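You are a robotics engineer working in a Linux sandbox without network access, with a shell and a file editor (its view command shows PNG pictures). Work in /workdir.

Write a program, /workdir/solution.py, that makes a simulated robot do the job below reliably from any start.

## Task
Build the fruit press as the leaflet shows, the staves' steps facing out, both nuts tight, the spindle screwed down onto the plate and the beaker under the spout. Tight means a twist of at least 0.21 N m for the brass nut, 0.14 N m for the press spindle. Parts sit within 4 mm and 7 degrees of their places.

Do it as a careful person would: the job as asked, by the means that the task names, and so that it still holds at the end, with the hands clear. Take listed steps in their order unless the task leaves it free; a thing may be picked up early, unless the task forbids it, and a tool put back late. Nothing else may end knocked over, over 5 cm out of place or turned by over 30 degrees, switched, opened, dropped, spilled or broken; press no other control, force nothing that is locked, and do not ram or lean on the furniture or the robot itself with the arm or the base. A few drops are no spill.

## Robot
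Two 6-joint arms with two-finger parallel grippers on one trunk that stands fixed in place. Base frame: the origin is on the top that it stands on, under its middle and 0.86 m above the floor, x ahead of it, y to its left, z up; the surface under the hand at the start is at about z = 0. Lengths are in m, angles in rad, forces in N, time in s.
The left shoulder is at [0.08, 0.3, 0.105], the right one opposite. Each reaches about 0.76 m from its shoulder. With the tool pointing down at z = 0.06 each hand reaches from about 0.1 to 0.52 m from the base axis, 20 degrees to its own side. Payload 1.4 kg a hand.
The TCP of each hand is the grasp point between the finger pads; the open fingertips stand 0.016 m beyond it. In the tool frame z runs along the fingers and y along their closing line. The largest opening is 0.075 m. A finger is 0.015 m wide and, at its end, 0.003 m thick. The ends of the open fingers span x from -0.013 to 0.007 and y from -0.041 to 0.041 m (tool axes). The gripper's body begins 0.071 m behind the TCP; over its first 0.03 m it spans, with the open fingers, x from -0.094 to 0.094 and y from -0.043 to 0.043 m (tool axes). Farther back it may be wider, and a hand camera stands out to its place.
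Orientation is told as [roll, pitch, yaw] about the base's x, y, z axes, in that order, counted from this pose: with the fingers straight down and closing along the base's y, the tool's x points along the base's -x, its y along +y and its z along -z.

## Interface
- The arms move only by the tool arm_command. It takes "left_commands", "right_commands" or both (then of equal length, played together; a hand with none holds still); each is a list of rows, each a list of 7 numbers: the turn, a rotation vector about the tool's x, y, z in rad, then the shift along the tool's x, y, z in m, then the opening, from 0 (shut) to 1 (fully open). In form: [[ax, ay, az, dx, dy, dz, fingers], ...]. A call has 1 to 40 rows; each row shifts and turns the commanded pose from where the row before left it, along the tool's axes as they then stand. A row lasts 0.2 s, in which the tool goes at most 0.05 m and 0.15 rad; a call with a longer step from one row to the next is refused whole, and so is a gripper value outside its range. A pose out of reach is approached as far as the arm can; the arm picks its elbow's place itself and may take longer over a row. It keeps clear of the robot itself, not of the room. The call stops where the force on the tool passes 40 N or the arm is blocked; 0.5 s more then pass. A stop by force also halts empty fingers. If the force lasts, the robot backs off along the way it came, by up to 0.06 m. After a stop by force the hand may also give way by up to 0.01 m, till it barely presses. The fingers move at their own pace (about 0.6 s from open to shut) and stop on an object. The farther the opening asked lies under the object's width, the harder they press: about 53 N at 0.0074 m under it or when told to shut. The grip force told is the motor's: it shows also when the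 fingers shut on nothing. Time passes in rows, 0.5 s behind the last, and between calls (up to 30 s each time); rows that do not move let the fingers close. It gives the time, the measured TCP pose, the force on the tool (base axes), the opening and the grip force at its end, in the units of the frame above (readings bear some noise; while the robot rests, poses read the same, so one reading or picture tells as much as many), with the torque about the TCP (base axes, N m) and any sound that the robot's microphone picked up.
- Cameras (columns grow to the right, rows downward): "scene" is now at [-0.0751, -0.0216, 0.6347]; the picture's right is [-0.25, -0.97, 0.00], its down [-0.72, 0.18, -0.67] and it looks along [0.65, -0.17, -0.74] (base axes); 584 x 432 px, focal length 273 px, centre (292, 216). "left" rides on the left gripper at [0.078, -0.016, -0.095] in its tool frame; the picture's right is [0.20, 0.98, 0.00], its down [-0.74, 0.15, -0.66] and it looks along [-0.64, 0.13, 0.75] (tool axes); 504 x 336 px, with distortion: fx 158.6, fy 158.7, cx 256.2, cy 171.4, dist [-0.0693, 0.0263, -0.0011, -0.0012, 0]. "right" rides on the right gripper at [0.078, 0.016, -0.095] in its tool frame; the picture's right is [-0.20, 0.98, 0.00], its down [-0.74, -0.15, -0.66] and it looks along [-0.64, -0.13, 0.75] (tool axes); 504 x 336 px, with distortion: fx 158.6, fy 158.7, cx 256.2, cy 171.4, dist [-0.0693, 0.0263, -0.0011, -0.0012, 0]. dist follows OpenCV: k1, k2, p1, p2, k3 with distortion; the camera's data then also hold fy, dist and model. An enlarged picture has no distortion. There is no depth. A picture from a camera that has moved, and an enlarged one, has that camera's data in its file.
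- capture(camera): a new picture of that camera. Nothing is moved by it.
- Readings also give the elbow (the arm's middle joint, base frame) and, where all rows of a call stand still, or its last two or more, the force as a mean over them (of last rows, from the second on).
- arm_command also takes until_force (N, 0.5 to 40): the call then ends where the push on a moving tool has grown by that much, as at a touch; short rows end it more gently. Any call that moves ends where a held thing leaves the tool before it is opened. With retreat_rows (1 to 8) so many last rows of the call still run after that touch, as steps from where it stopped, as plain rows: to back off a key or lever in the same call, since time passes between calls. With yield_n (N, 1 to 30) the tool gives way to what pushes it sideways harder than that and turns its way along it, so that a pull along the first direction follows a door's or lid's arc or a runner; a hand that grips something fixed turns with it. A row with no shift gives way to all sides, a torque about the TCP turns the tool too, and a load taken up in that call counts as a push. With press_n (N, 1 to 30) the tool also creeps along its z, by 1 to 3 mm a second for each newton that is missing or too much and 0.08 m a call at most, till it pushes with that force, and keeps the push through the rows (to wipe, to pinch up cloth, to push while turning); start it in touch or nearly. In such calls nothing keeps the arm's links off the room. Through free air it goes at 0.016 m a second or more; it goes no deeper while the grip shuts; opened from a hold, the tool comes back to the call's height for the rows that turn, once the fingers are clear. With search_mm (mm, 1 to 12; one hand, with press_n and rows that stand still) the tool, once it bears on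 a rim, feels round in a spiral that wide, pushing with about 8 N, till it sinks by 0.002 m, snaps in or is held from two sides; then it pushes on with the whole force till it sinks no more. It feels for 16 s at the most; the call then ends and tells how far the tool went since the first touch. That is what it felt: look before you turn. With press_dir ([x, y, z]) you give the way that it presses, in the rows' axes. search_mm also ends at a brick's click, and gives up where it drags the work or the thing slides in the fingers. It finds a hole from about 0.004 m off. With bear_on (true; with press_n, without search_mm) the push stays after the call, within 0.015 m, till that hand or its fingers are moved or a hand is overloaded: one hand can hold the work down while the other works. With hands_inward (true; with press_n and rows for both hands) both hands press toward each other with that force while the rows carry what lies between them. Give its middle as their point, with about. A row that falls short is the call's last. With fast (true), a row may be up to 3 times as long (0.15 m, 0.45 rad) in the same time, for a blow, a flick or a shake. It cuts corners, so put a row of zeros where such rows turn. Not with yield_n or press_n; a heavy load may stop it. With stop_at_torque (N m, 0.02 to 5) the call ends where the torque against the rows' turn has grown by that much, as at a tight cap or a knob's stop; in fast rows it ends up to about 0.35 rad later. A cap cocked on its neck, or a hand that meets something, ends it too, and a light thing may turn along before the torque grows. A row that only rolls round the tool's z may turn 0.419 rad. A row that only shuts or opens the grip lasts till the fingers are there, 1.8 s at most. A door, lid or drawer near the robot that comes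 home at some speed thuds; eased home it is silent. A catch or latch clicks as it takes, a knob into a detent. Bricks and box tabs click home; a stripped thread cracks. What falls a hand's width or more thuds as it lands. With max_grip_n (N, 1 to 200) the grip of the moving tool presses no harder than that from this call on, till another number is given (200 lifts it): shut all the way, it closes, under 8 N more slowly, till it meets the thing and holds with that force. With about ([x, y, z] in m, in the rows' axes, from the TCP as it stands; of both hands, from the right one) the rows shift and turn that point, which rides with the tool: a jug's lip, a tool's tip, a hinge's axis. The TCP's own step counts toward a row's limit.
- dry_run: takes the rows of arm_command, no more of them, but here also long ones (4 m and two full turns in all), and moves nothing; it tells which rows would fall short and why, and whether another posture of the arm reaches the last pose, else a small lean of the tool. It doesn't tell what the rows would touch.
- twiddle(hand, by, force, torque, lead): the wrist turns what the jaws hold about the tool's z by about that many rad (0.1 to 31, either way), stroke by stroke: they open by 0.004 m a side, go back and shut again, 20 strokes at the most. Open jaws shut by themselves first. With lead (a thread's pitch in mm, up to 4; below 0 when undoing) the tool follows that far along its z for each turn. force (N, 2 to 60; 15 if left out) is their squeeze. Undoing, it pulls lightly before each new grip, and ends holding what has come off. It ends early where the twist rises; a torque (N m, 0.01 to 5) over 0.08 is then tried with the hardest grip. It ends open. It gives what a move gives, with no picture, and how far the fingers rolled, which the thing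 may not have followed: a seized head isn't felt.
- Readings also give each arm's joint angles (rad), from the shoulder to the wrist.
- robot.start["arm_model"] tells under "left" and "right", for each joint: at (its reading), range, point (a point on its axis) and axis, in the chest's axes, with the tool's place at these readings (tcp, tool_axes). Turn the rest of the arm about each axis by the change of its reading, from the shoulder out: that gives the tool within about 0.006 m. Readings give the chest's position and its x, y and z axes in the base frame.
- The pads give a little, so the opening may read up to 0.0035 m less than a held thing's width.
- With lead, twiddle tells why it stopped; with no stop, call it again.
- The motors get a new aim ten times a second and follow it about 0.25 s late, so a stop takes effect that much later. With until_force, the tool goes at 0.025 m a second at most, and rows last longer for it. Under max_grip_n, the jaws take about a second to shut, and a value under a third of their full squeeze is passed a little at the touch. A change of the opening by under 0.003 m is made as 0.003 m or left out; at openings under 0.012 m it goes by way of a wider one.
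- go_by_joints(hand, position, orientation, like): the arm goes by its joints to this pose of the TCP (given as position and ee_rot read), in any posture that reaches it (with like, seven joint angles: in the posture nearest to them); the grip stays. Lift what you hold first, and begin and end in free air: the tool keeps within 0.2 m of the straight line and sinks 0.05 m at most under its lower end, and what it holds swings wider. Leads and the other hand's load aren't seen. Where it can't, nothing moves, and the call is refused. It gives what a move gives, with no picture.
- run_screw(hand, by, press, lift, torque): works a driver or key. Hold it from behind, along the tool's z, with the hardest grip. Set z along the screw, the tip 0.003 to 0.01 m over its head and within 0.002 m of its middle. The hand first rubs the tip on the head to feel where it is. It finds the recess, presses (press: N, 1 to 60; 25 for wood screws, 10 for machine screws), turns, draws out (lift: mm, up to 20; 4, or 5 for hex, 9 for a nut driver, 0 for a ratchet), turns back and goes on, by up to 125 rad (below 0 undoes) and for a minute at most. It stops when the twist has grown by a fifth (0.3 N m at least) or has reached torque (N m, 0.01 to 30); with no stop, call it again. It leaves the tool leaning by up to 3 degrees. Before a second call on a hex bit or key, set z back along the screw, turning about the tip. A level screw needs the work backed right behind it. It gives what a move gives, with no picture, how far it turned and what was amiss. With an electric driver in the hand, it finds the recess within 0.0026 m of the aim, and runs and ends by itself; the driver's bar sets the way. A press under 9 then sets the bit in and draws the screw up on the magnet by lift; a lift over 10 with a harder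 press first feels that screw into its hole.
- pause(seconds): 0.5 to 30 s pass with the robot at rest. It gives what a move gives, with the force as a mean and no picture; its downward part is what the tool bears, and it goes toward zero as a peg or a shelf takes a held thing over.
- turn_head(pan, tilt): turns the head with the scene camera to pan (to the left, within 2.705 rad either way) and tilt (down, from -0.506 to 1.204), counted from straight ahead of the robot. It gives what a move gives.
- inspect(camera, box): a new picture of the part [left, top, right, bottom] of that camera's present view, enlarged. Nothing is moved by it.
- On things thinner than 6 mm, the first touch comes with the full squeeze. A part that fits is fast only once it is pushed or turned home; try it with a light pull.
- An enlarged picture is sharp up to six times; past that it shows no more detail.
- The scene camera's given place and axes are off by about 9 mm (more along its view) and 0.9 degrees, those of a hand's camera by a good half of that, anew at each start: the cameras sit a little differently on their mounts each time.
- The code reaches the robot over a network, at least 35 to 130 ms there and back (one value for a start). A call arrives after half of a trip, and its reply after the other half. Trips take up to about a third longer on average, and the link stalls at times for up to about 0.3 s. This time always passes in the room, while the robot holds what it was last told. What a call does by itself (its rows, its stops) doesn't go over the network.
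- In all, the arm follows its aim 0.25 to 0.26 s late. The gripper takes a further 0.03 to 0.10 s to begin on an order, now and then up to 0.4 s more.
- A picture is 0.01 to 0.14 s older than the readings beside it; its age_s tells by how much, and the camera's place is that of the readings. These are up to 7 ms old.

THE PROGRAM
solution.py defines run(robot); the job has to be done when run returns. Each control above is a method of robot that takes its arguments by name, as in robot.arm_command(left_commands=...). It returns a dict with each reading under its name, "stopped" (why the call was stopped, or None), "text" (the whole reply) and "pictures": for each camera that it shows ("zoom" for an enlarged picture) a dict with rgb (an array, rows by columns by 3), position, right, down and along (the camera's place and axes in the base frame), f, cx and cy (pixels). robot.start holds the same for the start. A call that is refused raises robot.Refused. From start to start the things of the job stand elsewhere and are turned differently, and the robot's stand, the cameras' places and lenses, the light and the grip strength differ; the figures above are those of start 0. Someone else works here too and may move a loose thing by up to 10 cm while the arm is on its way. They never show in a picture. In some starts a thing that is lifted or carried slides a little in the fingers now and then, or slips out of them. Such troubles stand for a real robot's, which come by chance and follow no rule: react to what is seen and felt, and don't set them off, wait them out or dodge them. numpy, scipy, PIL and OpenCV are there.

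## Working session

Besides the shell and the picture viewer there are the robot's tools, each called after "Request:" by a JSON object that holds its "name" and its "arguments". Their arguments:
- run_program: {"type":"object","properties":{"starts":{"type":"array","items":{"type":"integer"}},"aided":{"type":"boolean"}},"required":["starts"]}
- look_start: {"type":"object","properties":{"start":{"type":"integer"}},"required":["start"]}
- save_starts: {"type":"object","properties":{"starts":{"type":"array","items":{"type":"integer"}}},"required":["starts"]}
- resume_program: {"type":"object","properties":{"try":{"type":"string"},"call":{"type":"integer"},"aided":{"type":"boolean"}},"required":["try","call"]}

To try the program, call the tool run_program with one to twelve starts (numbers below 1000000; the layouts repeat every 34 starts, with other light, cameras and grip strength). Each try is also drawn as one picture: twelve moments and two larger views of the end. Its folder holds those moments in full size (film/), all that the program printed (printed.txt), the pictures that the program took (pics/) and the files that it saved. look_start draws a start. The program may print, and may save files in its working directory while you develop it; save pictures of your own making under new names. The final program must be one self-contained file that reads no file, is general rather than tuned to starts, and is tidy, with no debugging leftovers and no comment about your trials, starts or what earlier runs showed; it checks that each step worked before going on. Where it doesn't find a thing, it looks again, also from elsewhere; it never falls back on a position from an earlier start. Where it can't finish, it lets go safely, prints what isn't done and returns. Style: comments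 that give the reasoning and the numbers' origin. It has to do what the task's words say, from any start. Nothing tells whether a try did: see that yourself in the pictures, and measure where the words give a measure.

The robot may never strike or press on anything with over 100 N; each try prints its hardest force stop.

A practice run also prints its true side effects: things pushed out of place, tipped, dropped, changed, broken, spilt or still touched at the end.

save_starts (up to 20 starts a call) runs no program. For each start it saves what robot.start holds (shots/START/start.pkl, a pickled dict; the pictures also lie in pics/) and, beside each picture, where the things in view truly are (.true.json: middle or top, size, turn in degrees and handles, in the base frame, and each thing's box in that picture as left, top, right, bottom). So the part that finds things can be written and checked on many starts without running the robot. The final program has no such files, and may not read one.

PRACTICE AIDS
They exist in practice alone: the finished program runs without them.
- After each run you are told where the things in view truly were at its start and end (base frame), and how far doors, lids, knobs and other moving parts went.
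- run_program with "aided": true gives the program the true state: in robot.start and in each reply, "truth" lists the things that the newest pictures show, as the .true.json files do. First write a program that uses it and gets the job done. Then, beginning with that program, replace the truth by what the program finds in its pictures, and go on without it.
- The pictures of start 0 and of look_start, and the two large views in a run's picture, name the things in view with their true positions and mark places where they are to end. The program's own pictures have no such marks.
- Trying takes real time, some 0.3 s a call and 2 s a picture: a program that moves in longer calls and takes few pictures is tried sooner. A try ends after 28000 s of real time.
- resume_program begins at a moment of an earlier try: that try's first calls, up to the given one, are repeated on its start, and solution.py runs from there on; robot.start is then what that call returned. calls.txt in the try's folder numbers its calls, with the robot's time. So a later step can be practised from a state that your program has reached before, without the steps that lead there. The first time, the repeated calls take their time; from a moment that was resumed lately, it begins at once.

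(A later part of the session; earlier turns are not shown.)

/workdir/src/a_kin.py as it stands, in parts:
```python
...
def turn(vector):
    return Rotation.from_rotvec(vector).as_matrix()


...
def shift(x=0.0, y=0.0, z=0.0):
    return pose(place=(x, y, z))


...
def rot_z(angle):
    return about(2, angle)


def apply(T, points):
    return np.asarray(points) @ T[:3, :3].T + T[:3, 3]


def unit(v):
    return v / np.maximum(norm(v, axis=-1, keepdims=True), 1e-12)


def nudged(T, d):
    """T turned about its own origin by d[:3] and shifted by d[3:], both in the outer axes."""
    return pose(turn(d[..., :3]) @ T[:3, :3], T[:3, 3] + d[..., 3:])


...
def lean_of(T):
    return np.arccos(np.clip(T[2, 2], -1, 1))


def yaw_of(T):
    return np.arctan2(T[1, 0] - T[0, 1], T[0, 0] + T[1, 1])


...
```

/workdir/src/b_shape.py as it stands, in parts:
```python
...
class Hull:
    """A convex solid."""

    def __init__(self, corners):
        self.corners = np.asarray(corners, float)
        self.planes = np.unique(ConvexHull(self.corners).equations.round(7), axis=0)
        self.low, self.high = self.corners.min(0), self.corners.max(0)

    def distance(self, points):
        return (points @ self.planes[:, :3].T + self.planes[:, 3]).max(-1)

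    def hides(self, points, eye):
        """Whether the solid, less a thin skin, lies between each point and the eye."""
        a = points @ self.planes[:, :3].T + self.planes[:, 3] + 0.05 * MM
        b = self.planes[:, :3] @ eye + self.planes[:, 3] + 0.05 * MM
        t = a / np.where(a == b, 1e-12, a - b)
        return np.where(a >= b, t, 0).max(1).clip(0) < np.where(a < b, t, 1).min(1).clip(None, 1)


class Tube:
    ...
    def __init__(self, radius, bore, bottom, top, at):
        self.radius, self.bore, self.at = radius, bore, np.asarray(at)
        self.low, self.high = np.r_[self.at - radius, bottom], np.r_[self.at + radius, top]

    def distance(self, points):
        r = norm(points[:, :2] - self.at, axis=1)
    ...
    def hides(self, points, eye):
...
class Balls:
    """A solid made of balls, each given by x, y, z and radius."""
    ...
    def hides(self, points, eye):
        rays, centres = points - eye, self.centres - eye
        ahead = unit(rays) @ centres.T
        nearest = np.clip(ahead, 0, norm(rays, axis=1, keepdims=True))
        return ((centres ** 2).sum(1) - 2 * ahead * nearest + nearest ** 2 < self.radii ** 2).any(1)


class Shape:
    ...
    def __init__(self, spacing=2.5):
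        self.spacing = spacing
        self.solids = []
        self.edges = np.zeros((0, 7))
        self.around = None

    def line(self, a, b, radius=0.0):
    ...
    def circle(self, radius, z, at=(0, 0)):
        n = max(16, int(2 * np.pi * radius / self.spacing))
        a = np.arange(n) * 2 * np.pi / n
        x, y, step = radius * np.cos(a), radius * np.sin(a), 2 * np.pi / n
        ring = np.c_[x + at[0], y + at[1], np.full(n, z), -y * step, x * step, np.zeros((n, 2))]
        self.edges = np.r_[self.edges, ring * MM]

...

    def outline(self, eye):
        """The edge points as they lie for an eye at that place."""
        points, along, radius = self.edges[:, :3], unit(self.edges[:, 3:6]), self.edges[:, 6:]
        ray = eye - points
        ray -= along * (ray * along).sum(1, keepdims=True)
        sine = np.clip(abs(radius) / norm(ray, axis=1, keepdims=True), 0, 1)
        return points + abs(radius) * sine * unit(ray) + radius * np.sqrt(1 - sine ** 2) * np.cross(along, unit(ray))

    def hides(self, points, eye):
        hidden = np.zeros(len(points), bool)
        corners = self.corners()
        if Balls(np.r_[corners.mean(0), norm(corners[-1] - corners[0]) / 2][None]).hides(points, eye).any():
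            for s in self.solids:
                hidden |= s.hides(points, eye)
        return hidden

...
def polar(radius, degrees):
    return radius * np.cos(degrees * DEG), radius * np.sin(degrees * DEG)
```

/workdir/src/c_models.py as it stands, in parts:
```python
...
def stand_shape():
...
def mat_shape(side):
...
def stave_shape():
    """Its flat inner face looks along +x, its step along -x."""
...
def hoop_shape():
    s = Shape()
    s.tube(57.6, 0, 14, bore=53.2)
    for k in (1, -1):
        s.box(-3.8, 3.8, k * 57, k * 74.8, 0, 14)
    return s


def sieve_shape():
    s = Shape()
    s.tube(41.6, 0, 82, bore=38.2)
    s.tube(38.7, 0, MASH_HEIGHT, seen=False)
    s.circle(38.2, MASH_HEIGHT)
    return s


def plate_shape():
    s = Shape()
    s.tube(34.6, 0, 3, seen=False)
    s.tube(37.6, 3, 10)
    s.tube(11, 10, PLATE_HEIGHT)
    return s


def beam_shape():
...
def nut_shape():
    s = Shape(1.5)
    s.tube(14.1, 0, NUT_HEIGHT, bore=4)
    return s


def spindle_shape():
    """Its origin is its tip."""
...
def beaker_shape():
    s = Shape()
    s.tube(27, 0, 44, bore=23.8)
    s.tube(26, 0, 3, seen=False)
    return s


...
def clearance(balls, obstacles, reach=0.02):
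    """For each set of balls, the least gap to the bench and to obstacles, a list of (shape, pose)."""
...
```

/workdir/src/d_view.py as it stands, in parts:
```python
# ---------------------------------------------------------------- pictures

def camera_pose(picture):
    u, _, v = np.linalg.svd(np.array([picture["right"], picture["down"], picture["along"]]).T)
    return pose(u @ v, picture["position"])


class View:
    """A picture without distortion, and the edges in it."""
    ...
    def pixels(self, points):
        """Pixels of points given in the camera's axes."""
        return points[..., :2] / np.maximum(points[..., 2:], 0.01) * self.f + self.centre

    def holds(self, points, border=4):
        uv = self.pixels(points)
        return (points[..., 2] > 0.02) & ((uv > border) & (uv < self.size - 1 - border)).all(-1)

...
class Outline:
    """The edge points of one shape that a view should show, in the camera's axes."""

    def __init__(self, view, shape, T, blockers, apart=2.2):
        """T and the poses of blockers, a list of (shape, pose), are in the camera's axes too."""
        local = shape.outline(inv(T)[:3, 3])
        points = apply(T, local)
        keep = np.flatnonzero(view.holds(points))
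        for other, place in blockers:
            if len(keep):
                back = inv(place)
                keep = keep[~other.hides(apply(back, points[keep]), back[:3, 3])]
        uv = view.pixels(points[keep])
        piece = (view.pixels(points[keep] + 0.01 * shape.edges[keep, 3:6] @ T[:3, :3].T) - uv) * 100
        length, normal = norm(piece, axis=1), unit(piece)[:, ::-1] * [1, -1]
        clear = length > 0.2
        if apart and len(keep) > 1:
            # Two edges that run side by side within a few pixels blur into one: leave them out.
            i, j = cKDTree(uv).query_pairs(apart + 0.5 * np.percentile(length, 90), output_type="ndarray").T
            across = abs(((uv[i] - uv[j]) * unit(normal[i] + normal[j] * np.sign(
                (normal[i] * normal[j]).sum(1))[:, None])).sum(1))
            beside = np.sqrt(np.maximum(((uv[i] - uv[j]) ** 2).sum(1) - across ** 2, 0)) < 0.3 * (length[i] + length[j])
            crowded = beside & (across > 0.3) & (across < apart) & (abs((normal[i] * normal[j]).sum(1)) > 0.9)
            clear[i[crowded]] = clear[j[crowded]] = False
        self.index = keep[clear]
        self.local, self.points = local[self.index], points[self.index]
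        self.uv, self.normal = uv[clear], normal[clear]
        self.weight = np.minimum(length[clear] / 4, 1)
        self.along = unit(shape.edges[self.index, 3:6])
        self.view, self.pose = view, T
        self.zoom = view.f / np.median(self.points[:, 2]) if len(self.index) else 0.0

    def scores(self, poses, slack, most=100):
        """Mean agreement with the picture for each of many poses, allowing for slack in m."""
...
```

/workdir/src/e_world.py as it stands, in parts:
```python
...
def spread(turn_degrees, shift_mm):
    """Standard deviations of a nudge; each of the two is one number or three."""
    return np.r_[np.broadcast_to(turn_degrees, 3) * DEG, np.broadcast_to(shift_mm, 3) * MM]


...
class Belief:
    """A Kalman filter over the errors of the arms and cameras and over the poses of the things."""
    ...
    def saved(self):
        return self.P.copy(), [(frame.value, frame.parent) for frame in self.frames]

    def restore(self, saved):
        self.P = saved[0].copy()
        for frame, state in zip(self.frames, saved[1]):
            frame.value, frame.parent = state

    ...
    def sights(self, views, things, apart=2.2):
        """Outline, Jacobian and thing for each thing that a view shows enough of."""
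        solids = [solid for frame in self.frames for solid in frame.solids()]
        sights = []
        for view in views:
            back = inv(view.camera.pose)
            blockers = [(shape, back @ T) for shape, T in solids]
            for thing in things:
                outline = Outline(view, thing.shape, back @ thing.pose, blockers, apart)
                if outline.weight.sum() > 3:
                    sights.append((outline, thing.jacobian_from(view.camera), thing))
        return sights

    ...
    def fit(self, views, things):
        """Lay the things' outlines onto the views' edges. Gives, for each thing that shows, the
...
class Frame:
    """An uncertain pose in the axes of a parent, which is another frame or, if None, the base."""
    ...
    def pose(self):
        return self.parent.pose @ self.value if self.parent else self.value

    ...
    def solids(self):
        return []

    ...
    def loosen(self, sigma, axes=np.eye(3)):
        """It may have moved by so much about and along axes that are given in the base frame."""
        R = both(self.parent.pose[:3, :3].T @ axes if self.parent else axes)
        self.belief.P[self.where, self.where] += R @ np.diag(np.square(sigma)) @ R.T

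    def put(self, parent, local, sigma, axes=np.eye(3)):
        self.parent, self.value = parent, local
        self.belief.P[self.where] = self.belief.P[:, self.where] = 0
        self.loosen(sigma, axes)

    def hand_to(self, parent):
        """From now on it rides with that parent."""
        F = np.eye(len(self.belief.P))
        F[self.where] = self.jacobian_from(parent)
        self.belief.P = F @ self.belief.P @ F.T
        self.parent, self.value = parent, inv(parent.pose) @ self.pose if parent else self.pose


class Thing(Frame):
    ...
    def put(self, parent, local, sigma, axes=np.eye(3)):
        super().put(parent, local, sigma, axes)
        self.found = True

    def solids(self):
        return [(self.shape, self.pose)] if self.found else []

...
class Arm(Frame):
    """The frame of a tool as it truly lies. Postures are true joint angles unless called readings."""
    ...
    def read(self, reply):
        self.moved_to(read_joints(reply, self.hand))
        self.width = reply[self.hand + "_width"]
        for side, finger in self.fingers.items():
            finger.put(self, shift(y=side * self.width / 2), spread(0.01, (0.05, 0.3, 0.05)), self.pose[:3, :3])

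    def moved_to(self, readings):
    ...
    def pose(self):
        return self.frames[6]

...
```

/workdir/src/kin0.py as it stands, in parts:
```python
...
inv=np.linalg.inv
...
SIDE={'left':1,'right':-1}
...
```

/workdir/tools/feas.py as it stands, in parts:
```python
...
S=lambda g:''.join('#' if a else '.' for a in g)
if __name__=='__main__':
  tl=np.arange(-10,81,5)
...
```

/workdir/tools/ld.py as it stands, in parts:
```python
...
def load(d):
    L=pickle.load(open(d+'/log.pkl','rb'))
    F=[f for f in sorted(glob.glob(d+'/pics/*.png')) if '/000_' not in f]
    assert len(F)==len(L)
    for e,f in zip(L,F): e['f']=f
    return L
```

```bash
cd /workdir; export OMP_NUM_THREADS=1; cat > src/f_bench.py <<'E'
# ---------------------------------------------------------------- finding the things

# The ways in which a part can rest: which of its directions points down, and after how many
# degrees about the upright it looks the same again (0: always). The spindle leans on knob and tip.
UPRIGHT = (0, 0, -1)
RESTS = {"stave": [(UPRIGHT, 360), ((1, 0, 0), 360), ((-1, 0, 0), 360), ((0, 1, 0), 360), ((0, -1, 0), 360)],
         "hoop": [(UPRIGHT, 180)],
         "sieve": [(UPRIGHT, 0), ((1, 0, 0), 360)],
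         "plate": [(UPRIGHT, 0), ((0.67, 0, 0.74), 360)],
         "beam": [(UPRIGHT, 180), ((1, 0, 0), 360)],
         "nut": [(UPRIGHT, 0), ((1, 0, 0), 180)],
         "spindle": [((0.84, 0.485, -0.243), 360), ((0, 0, 1), 60)],
         "beaker": [(UPRIGHT, 0), ((1, 0, 0), 360)]}
# An outline that lies on its thing has an edge under 0.5 to 0.9 of its length, a misplaced one under 0.3.
SEEN = 0.4
LEANS = np.array([(0, 0)] + [polar(np.tan(a * DEG), d) for a in (4, 8, 12, 16, 21, 27) for d in range(0, 360, 20)])


def resting(down):
    """The turn that makes this direction of a part point down."""
    down = unit(np.array(down, float))
    return pose(turn(unit(np.cross(down, -UP) + [1e-9, 0, 0]) * np.arccos(-down[2])))


class Bench:
    """The things on the bench and the cameras that see them."""

    def __init__(self, robot):
        self.robot, self.belief = robot, Belief()
        belief = self.belief
        self.arms = {hand: Arm(belief, hand, robot.start) for hand in SIDE}
        self.head = Frame(belief, None, camera_pose(robot.start["pictures"]["scene"]), np.zeros(6))
        self.cameras = {"scene": self.head, **{hand: arm.camera for hand, arm in self.arms.items()}}
        self.stand = Thing(belief, "stand", stand_shape())
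        self.mats = [Thing(belief, "mat", mat_shape(side), 2.5) for side in SIDE]
        stave, nut = stave_shape(), nut_shape()
        self.staves = [Thing(belief, "stave", stave) for _ in range(10)]
        self.nuts = [Thing(belief, "nut", nut, 1.3) for _ in range(2)]
        self.hoop, self.sieve = Thing(belief, "hoop", hoop_shape()), Thing(belief, "sieve", sieve_shape())
        self.plate, self.beam = Thing(belief, "plate", plate_shape()), Thing(belief, "beam", beam_shape())
        self.spindle = Thing(belief, "spindle", spindle_shape(), 1.5)
        self.beaker = Thing(belief, "beaker", beaker_shape())
        self.parts = [*self.staves, self.hoop, self.sieve, self.plate, self.beam, self.beaker, self.spindle, *self.nuts]
        self.fixed = [self.stand, *self.mats]

    def heights(self, without):
        """A map of the highest solid over each square of 2 mm, from x = 0 and y = -0.8 m on."""
        top = np.zeros((800, 400), np.float32)
        layers = [(apply(thing.pose, solid.corners), solid) for thing in self.fixed + self.parts
                  if thing.found and thing is not without and not isinstance(thing.parent, Arm)
                  for solid in thing.shape.solids]
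        for corners, solid in sorted(layers, key=lambda layer: layer[0][:, 2].max()):
            outline = cv2.convexHull(np.rint((corners[:, :2] + [0, 0.8]) / (2 * MM)).astype(np.int32))
            cv2.drawContours(top, [outline], 0, float(corners[:, 2].max()), 2 if solid.bore > 0.02 else -1)
        return lambda p: top[np.rint(p[..., 1] / (2 * MM) + 400).astype(int).clip(0, 799),
                             np.rint(p[..., 0] / (2 * MM)).astype(int).clip(0, 399)]

    @staticmethod
    def settled(thing, poses, height_at):
        """The poses let down onto what is under them, leaning so that their middle lies lowest."""
        middle = thing.shape.middle()
        low = thing.shape.edges[thing.shape.edges[:, 6] == 0, :3] - middle
        low = low[np.argsort(low @ poses[0, 2, :3], kind="stable")[:len(low) // 4]]
        low = low[::1 + len(low) // 30] @ np.swapaxes(poses[:, :3, :3], 1, 2)
        centres = poses[:, :3, :] @ np.r_[middle, 1]
        ground = height_at(low + centres[:, None])
        needed = ((ground - low[..., 2])[..., None] - low[..., :2] @ LEANS.T).max(1)
        lean = LEANS[(needed + 0.002 * norm(LEANS, axis=1)).argmin(1)] * (np.ptp(ground, axis=1) > MM)[:, None]
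        centres[:, 2] = needed.min(1)
        return pose(turn(np.c_[lean[:, 1], -lean[:, 0], 0 * lean[:, 0]]) @ poses[:, :3, :3], centres) @ shift(*-middle)

    def candidates(self, thing, views, rests, low, high, step, height_at, yaws=None):
        """The poses between low and high at which the views show most of the thing's outline."""
        middle, radius = thing.shape.middle(), thing.shape.radius()
        grid = np.mgrid[low[0]:high[0]:step, low[1]:high[1]:step, 0:1].reshape(3, -1).T
        grid[:, 2] = height_at(grid)
        scored = []
        for down, period in rests:
            lying = resting(down) @ shift(*-middle)
            places = grid - UP * apply(lying, thing.shape.edges[:, :3])[:, 2].min()
            count = int(period * DEG * radius / (2 * step)) + 1
            for view in views:
                back = inv(view.camera.pose)
                here = places[view.holds(apply(back, places))]
                for yaw in (np.arange(count) * period * DEG / count if yaws is None else yaws) if len(here) else ():
                    turned = rot_z(yaw) @ lying
                    central = back @ shift(*here.mean(0)) @ turned
                    outline = Outline(view, thing.shape, central, [(thing.shape, central)], 0, whole=True)
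                    poses = pose(central[:3, :3], apply(back, here + turned[:3, 3]))
                    poses = poses[np.argsort(-outline.scores(poses, 0.7 * step, 17))[:len(poses) // 12 + 5]]
                    score = outline.scores(poses, 0.7 * step)
                    scored += [(score[i], view.camera.pose @ poses[i]) for i in np.argsort(-score)[:40]]
        best = []
        for _, T in sorted(scored, key=lambda pair: -pair[0])[:600]:
            if len(best) < 8 and all(abs(apply(T, thing.shape.corners()) - apply(B, thing.shape.corners())).max()
                                     > 0.6 * radius for B in best):
                best.append(T)
        return best

    def best_fit(self, thing, views, guesses):
        """Keep the guess, a pose with its spread, that fits best; gives how well."""
        before, best = self.belief.saved(), (0.0, self.belief.saved())
        for T, sigma in guesses:
            thing.put(None, T, sigma)
            support, length = self.belief.fit(views, [thing]).get(thing, (0, 0))
            if support * length / (length + 5) > best[0] and self.has_room(thing):
                best = support * length / (length + 5), self.belief.saved()
            self.belief.restore(before)
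        thing.found = best[0] > SEEN
        self.belief.restore(best[1] if thing.found else before)
        return best[0]

    def has_room(self, thing):
        """False where it would lie inside another thing, or is that thing itself."""
        points = apply(thing.pose, thing.shape.edges[:, :3] * 0.9 + 0.1 * thing.shape.middle())
        others = [(other.shape, other.pose) for other in self.fixed + self.parts if other.found and other is not thing]
        return np.mean(clearance(np.c_[points, 0 * points[:, 0]][:, None], others, MM) < -0.4 * MM) < 0.45

    def search(self, thing, views, low, high, rests):
        """Find a loose part anywhere between the corners low and high."""
        thing.found = False
        height_at, rng = self.heights(thing), self.belief.rng
        step, middle = np.clip(thing.shape.radius() / 10, 3 * MM, 5 * MM), thing.shape.middle()
        guesses = []
        for T in self.candidates(thing, views, rests, low, high, step, height_at):
            T = T @ shift(*middle)
            view = max(views, key=lambda v: -norm(v.pixels((inv(v.camera.pose) @ T)[:3, 3]) - v.size / 2))
            back = inv(view.camera.pose)
            for sigma, slack in ((spread((0, 0, 6), 5), 2 * MM), (spread((0, 0, 2), 1.5), MM)):
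                level = nudged(T, rng.normal(size=(250, 6)) * sigma)
                poses = back @ self.settled(thing, level @ shift(*-middle), height_at)
                score = Outline(view, thing.shape, poses[0], [(thing.shape, poses[0])], 0, whole=True).scores(poses, slack)
                T = level[score.argmax()]
            rest = view.camera.pose @ poses[score.argmax()]
            flat = abs(rest[2, :3] - T[2, :3]).max() < 0.01
            guesses.append((score.max(), rest, spread((2, 2, 4), (3, 3, 1)) if flat else spread(5, 3)))
        guesses.sort(key=lambda guess: -guess[0])
        return self.best_fit(thing, views, [guess[1:] for guess in guesses[:3] if guess[0] > 0.7 * guesses[0][0]])

    def find_furniture(self, view):
        """Find the stand, and beside it the mats with what their rails hold, in one wide view."""
        stand, (left, right), level = self.stand, self.mats, np.array([0, 0, 1, 1, 1, 0])
        guesses = self.candidates(stand, [view], [(UPRIGHT, 0)], (0.2, -0.35), (0.6, 0.35), 7 * MM,
                                  lambda p: 0, np.arange(-30, 31, 5) * DEG)
        if self.best_fit(stand, [view], [(T, spread(4, 30) * level) for T in guesses[:3]]) < SEEN:
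            return False
        # The mats lie side by side with the stand between them.
        left.put(stand, shift(0.05, 0.272), spread(2.5, (30, 10, 0)) * level, stand.pose[:3, :3])
        left.hand_to(None)
        right.put(left, shift(0, -0.553), spread(0.5, 3) * level)
        for i, stave in enumerate(self.staves):
            stave.put(left, shift((i // 5 - 0.5) * 0.067, (2 - i % 5) * 0.052, MAT_TOP * MM), spread(1, 0.6) * level)
        return self.belief.fit([view], self.mats).get(left, (0, 0))[0] > SEEN


E
python3 - <<'E'
s=open('/workdir/src/b_shape.py').read()
s=s.replace('''    """A convex solid."""
''','''    """A convex solid."""

    bore = 0.0
''').replace('''np.r_[self.at + radius, top]
''','''np.r_[self.at + radius, top]
        self.corners = np.array([(*(self.at + polar(radius, a)), z) for a in range(0, 360, 15) for z in (bottom, top)])
''').replace('''    def outline(self, eye):''','''    def middle(self):
        return self.corners().mean(0)

    def radius(self):
        return norm(self.corners()[0] - self.middle())

    def outline(self, eye):''').replace('''        corners = self.corners()
        if Balls(np.r_[corners.mean(0), norm(corners[-1] - corners[0]) / 2][None]).hides(points, eye).any():
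            for s in self.solids:
                hidden |= s.hides(points, eye)
''','''        if self.balls is None:
            self.balls = Balls(np.array([(*(s.low + s.high) / 2, norm(s.high - s.low) / 2) for s in self.solids]))
        for i in np.flatnonzero(self.balls.crossed(points, eye).any(0)):
            hidden |= self.solids[i].hides(points, eye)
''').replace("        self.around = None\n","        self.around = self.balls = None\n").replace('''    def hides(self, points, eye):
        rays, centres''','''    def hides(self, points, eye):
        return self.crossed(points, eye).any(1)

    def crossed(self, points, eye):
        rays, centres''').replace("return ((centres ** 2).sum(1) - 2 * ahead * nearest + nearest ** 2 < self.radii ** 2).any(1)","return (centres ** 2).sum(1) - 2 * ahead * nearest + nearest ** 2 < self.radii ** 2")
open('/workdir/src/b_shape.py','w').write(s)
s=open('/workdir/src/d_view.py').read()
s=s.replace("blockers, apart=2.2):","blockers, apart=2.2, whole=False):").replace("np.flatnonzero(view.holds(points))","np.flatnonzero(view.holds(points) | whole)")
open('/workdir/src/d_view.py','w').write(s)
s=open('/workdir/src/e_world.py').read()
s=s.replace('''        sights = []
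        for view in views:
            back = inv(view.camera.pose)
            blockers = [(shape, back @ T) for shape, T in solids]
            for thing in things:
                outline = Outline(view, thing.shape, back @ thing.pose, blockers, apart)
''','''        middles = np.array([apply(T, shape.middle()) for shape, T in solids])
        radii = np.array([shape.radius() for shape, _ in solids])
        sights = []
        for view in views:
            back = inv(view.camera.pose)
            for thing in things:
                middle, radius = apply(back @ thing.pose, thing.shape.middle()), thing.shape.radius()
                if middle[2] > 2 * radius and not view.holds(middle, -2 * radius * view.f / middle[2]):
                    continue
                between = Balls(np.c_[apply(back, middles), radii + radius]).crossed(middle[None], np.zeros(3))[0]
                blockers = [(solids[i][0], back @ solids[i][1]) for i in np.flatnonzero(between)]
                outline = Outline(view, thing.shape, back @ thing.pose, blockers, apart)
''')
open('/workdir/src/e_world.py','w').write(s)
E
cat > tools/off.py <<'E'
import sys,glob,json,pickle,time,types
for f in sorted(glob.glob('/workdir/src/[a-z]_*.py')): exec(compile(open(f).read(),f,'exec'))
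np.set_printoptions(precision=1,suppress=True,linewidth=200)
def pic(f): return dict({k:np.array(v) for k,v in json.load(open(f[:-3]+'json')).items()},rgb=cv2.imread(f)[...,::-1])
def start(k): return types.SimpleNamespace(start=pickle.load(open(f'/workdir/shots/{k}/start.pkl','rb')))
def truth(k): return [t for c in('scene','left','right') for t in json.load(open(f'/workdir/shots/{k}/pics/000_{c}.true.json'))['things']]
def draw(B,v,s=1,gain=1.2,things=None):
    im=cv2.resize(cv2.convertScaleAbs(v.rgb[...,::-1],alpha=gain),None,fx=s,fy=s,interpolation=cv2.INTER_CUBIC)
    for o,_,t in B.belief.sights([v],things or [t for t in B.fixed+B.parts if t.found],0):
        for u in (o.uv+.5)*s-.5: cv2.circle(im,tuple(np.rint(u*8).astype(int)),6,(0,0,255),-1,cv2.LINE_AA,3)
    return im
def tile(ims,cols,out='/workdir/v/a.png'):
    h=max(i.shape[0] for i in ims);w=max(i.shape[1] for i in ims);M=np.zeros((h*((len(ims)+cols-1)//cols),w*cols,3),np.uint8)
    for k,i in enumerate(ims): M[k//cols*h:k//cols*h+i.shape[0],k%cols*w:k%cols*w+i.shape[1]]=i
    cv2.imwrite(out,M)
E
cat > tools/t1.py <<'E'
from off import *
RUN={4:'004',10:'004',14:'004'}
def survey(k,loose=True):
    d=f"/workdir/runs/{RUN.get(k,'006')}_start{k}";F=[f for f in sorted(glob.glob(d+'/pics/*.png')) if '/000_' not in f][:17 if k in RUN else 13]
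    B=Bench(start(k));P=[pic(f) for f in F];C=camera_pose(P[0]);B.head.put(None,C,spread(1.2,(8,8,14)),C[:3,:3]);V=[View(p,B.head) for p in P];t0=time.time()
    ok=B.find_furniture(V[0]);t1=time.time()
    f=lambda r:' '.join('%s %.2f'%(t.name,s[0]) for t,s in r.items())
    if ok:
        B.belief.fit(V[:1],B.fixed+B.staves);r=B.belief.fit(V[1:],B.fixed+B.staves);print(k,f(r).replace('stave ',''),gap(C,B.head.pose)*[57,57,57,1e3,1e3,1e3],'t %.1f %.1f'%(t1-t0,time.time()-t1))
        o=''
        for t in [B.hoop,B.beam,B.sieve,B.plate,B.beaker,B.spindle,*B.nuts]*loose:
            t0=time.time();c=B.mats[t not in(B.hoop,B.beaker)].corners();s=B.search(t,V[1:],c.min(0)-.1,c.max(0)+.05,RESTS[t.name][:1]);o+=' %s %.2f/%d(%.0fs)'%(t.name,s,lean_of(t.pose)/DEG,time.time()-t0)
        print('  ',o)
    else: print(k,'no furniture',B.stand.found)
    return B,V,d
if __name__=='__main__':
    ims=[]
    for k in map(int,sys.argv[1:]):
        B,V,d=survey(k);ims.append(draw(B,V[0],2)[220:760,100:1040])
    tile(ims,2)
E
cd tools; timeout 500 python3 t1.py 0 1 3 4 5 6
```

```text
0 mat 0.55 0.63 0.72 stand 0.79 0.70 0.65 0.68 0.70 0.71 0.79 0.65 0.72 mat 0.37 [ 0.7 -1.1  0.9 -0.1 -0.9 -3.9] t 0.8 0.4
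    hoop 0.82/0(2s) beam 0.86/0(1s) sieve 0.75/0(0s) plate 0.68/0(0s) beaker 0.70/2(0s) spindle 0.32/0(1s) nut 0.40/0(0s) nut 0.42/1(0s)
1 no furniture True
3 mat 0.67 0.57 stand 0.87 0.61 0.66 0.68 0.64 0.70 0.72 0.74 0.73 0.77 mat 0.30 [-0.1 -0.7  0.6  2.3 -0.3 -7.6] t 0.7 0.4
    hoop 0.78/0(2s) beam 0.75/0(2s) sieve 0.73/0(0s) plate 0.76/16(0s) beaker 0.77/2(0s) spindle 0.30/0(2s) nut 0.00/0(0s) nut 0.00/0(0s)
4 stand 0.77 mat 0.65 0.54 0.62 0.65 0.67 0.72 0.73 0.67 0.65 0.79 0.81 mat 0.35 [-0.4  0.4  0.  -7.   0.3 17.3] t 0.7 0.4
    hoop 0.68/0(2s) beam 0.43/18(2s) sieve 0.80/0(0s) plate 0.79/0(0s) beaker 0.77/0(0s) spindle 0.74/65(1s) nut 0.55/2(0s) nut 0.51/0(0s)
5 mat 0.58 0.65 0.62 stand 0.81 0.63 0.67 0.79 0.72 0.53 0.70 0.79 0.73 mat 0.31 [-0.3 -0.7  1.3  2.1 -0.6 -7.7] t 0.7 0.4
    hoop 0.73/0(2s) beam 0.78/0(2s) sieve 0.71/0(0s) plate 0.75/17(0s) beaker 0.67/1(0s) spindle 0.47/70(1s) nut 0.00/0(0s) nut 0.00/0(0s)
6 mat 0.83 0.79 0.79 0.79 0.81 0.78 0.80 0.78 0.79 0.81 stand 0.84 mat 0.62 0.78 [-0.2 -0.2  0.1  2.   0.2 -4.7] t 0.7 0.4
    hoop 0.84/0(2s) beam 0.66/0(2s) sieve 0.84/0(0s) plate 0.81/0(0s) beaker 0.80/0(0s) spindle 0.55/75(2s) nut 0.60/1(0s) nut 0.52/3(0s)
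```

View /workdir/v/a.png

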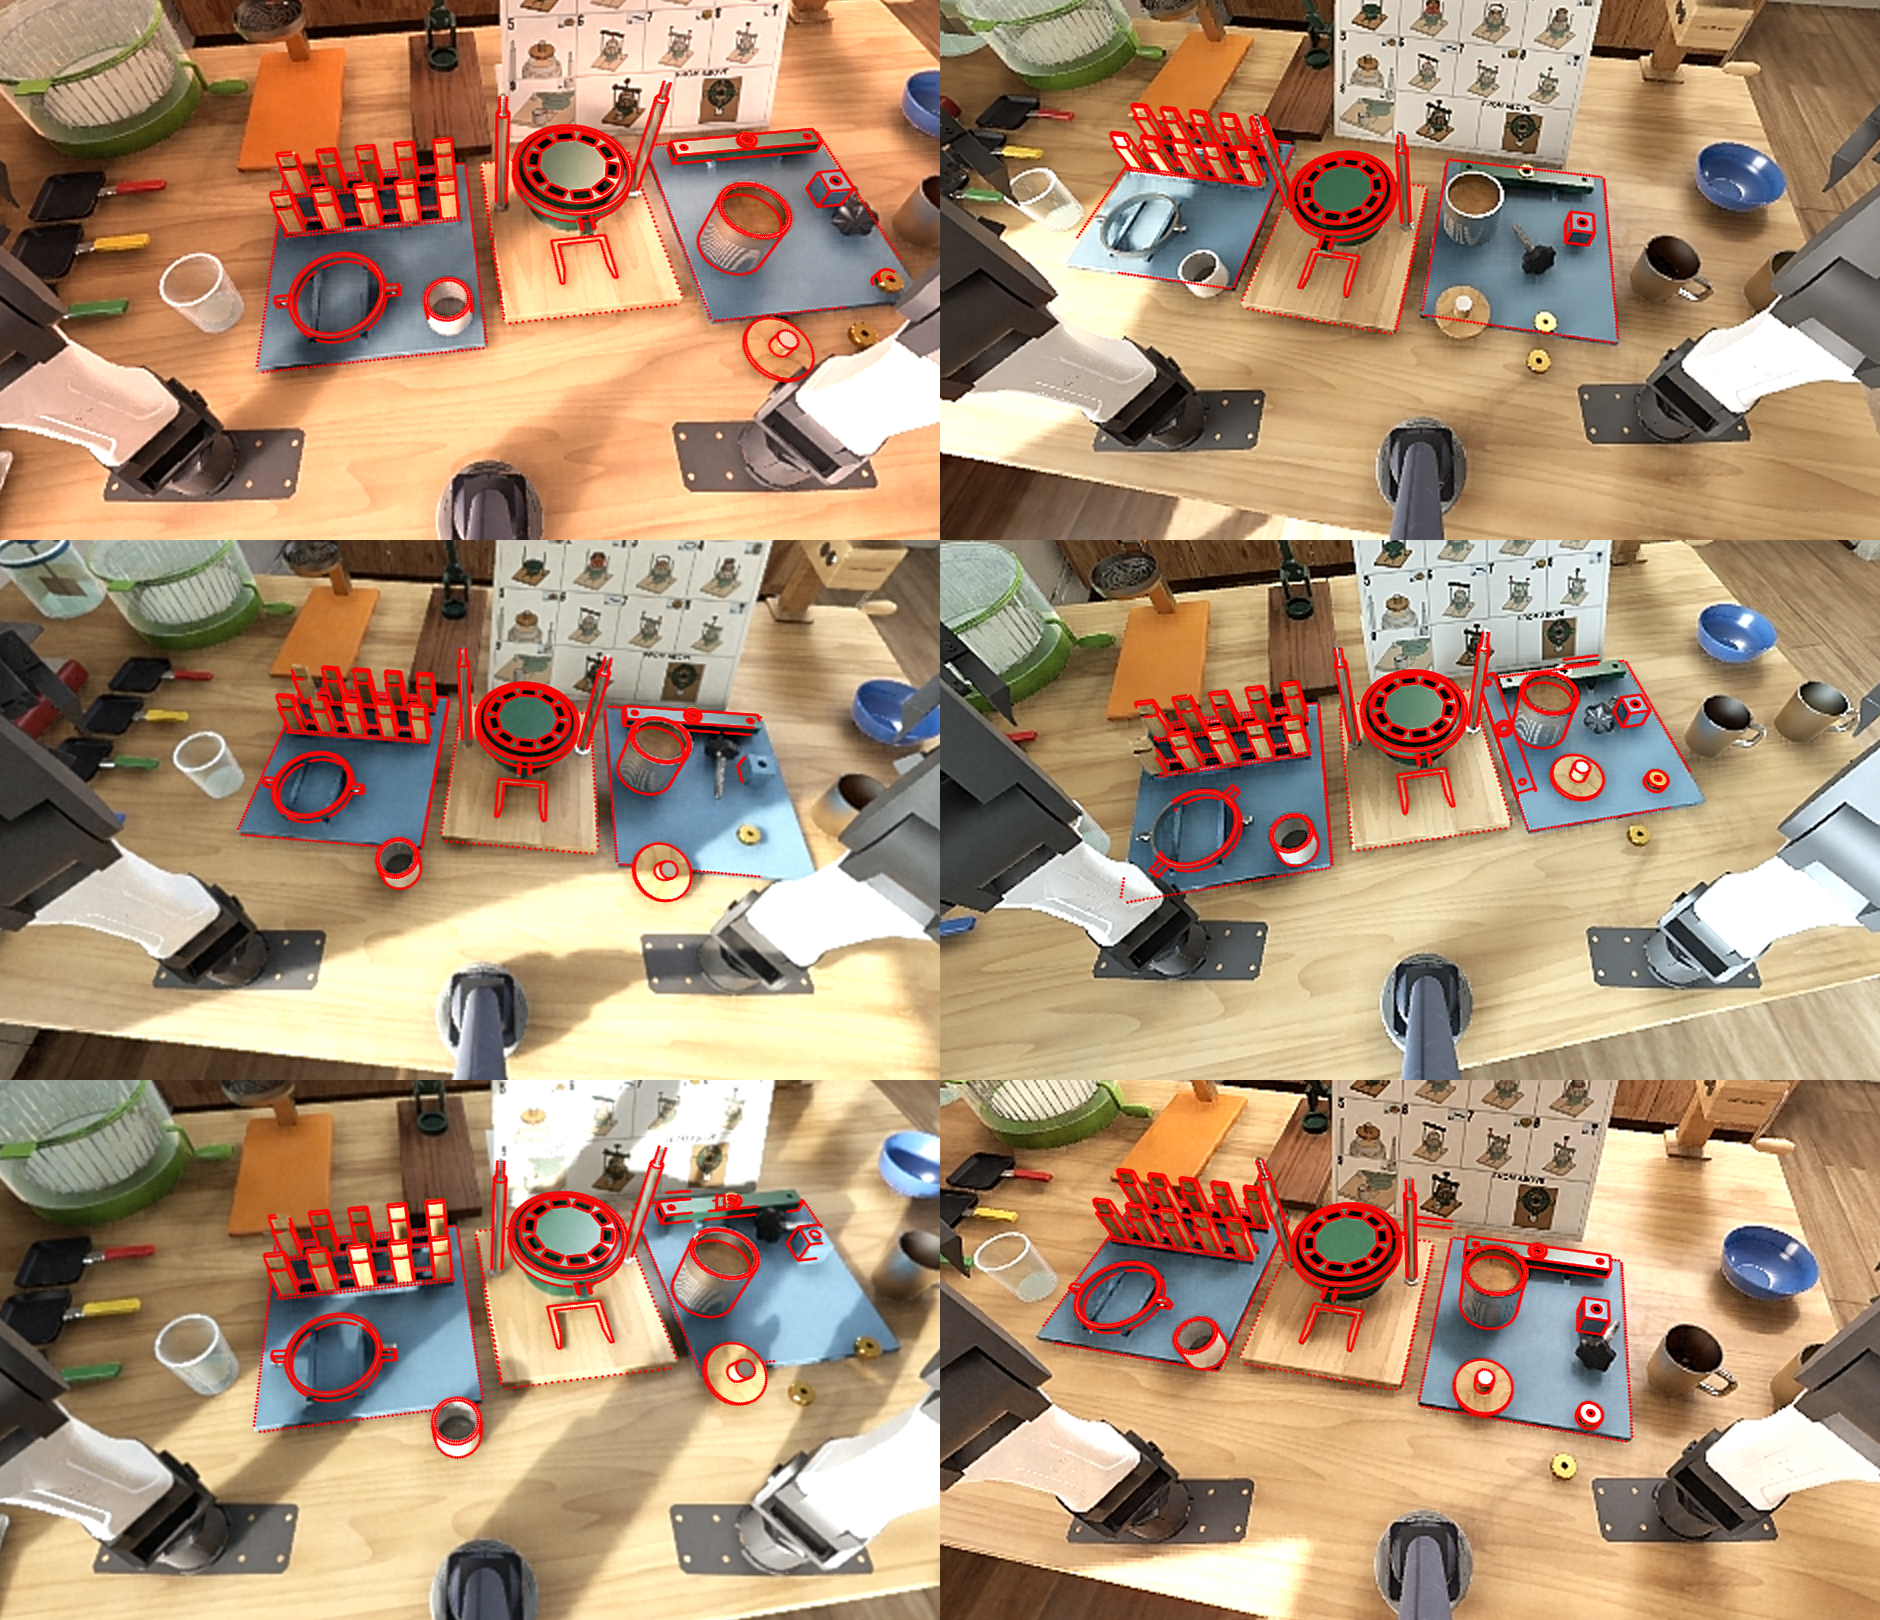

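```bash
cd /workdir/tools; export OMP_NUM_THREADS=1; python3 - <<'E'
s=open('t1.py').read()
s=s.replace("    ok=B.find_furniture","    for a in B.arms.values(): a.moved_to(np.array([-.9,-.2,1.7,1.2,np.pi/2,0]))\n    ok=B.find_furniture")
open('t1.py','w').write(s)
E
cat > t2.py <<'E'
from t1 import *
ims=[]
for k in(0,1,3,4,5,6,7,10,11,12,14):
    B,V,d=survey(k,False)
    R=B.mats[1];R.loosen(spread((0,0,1),(5,5,0)));r=B.belief.fit(V[1:],[R]);print(r[R],R.value[:3,3]*1e3,yaw_of(R.value)/DEG,(inv(B.stand.pose)@B.mats[0].pose)[:2,3]*1e3)
    x,y=np.meshgrid(np.arange(70,-330,-.62),np.arange(140,-160,-.62),indexing='ij');X=apply(inv(B.head.pose)@R.pose,np.stack([x,y,0*x+25],-1)*MM);o=0
    for v in V: uv=v.pixels(X).astype('f4');o=np.where(v.holds(X,1)[...,None],cv2.remap(v.rgb,uv[...,0],uv[...,1],cv2.INTER_CUBIC),o)
    ims.append(o[...,::-1].clip(0,255).astype('u1'))
tile(ims,4)
E
timeout 300 python3 t2.py | cut -c1-200
```

```text
0 mat 0.55 0.63 0.72 stand 0.79 0.70 0.64 0.72 0.69 0.71 0.79 0.66 0.72 mat 0.37 [ 0.7 -1.1  0.9 -0.1 -0.9 -3.9] t 0.8 0.4
   
(np.float64(0.41929798354021414), np.float64(481.0609483240467)) [  -1.1 -544.6   -0. ] -0.06823065905304611 [ 26.6 269.7]
1 no furniture True
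(np.float64(0.5310987601563681), np.float64(551.1748185800212)) [   1.1 -548.8    0. ] -0.05760055041148898 [ 73.7 280.4]
3 mat 0.67 0.57 stand 0.87 0.62 0.65 0.66 0.64 0.69 0.71 0.74 0.74 0.75 mat 0.27 [-0.2 -0.7  0.7  2.1 -0.3 -7.3] t 0.8 0.4
   
(np.float64(0.3299075026792778), np.float64(508.44584620580116)) [   9.3 -545.    -0. ] -0.2806965454532187 [ 36.1 271.8]
4 stand 0.74 mat 0.34 0.27 0.36 0.37 0.36 0.45 0.41 0.41 0.39 0.52 0.53 mat 0.36 [-0.6  0.5 -0.1 -7.2  0.5 17.9] t 0.8 0.4
   
(np.float64(0.3592242868797002), np.float64(384.80164664544066)) [  -4.9 -548.    -0. ] 0.11354399990221879 [ 37.2 281.4]
5 mat 0.61 0.65 0.63 stand 0.81 0.63 0.68 0.79 0.72 0.54 0.69 0.79 0.73 mat 0.17 [-0.3 -0.7  1.2  1.9 -0.6 -7.2] t 0.7 0.4
   
(np.float64(0.34874384180808105), np.float64(457.5813439279752)) [   3.7 -547.7   -0. ] -1.0142466279346498 [ 36.8 272.3]
6 mat 0.83 0.79 0.79 0.78 0.81 0.78 0.80 0.77 0.78 0.81 stand 0.84 mat 0.62 0.78 [-0.2 -0.2  0.1  2.   0.2 -4.7] t 0.7 0.4
   
(np.float64(0.6234625116929723), np.float64(638.8724478666228)) [   0.2 -544.8    0. ] -0.04130515059470115 [ 36.1 272.1]
7 mat 0.30 0.38 0.54 stand 0.81 0.47 0.48 0.48 0.34 0.49 0.58 0.60 0.47 mat 0.36 [ 0.2 -0.8 -1.  -2.1  0.3  3.3] t 0.7 0.5
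   
(np.float64(0.5581223740220653), np.float64(490.8327972485201)) [  -1.2 -548.7   -0. ] -0.2462813079842521 [ 26.4 267.6]
10 mat 0.73 0.74 0.78 0.76 0.79 0.77 0.78 stand 0.82 0.80 0.82 0.76 0.83 mat 0.34 [-0.1  0.3  0.1  2.3  0.1 -3.6] t 0.8 0.4
   
(np.float64(0.4990122904118959), np.float64(390.527434229466)) [  -4.4 -551.     0. ] -0.29125347320391654 [ 66.3 272.1]
11 mat 0.49 0.67 0.64 0.73 0.76 0.72 0.64 0.68 0.74 stand 0.31 mat 0.27 0.71 0.62 [ 0.7  1.1 -0.  -6.3 -0.4 17.4] t 0.7 0.6
   
(np.float64(0.31576293692620755), np.float64(563.9046143162509)) [   0.7 -549.1   -0. ] -0.42125585614861877 [ 31.7 273.2]
12 no furniture True
(np.float64(0.39385325672790594), np.float64(571.7386496927013)) [  -2.1 -547.5   -0. ] -0.12924593290236994 [ 34.6 273.2]
14 stand 0.79 mat 0.71 0.59 0.63 0.70 0.64 0.73 0.74 0.66 0.61 0.75 0.82 mat 0.32 [ 0.2 -0.1  0.4  3.4 -0.3 -8.1] t 0.8 0.4
   
(np.float64(0.5004193992555677), np.float64(388.99184640618853)) [   0.1 -544.2   -0. ] -0.08736998050262554 [ 36.3 271.9]
```

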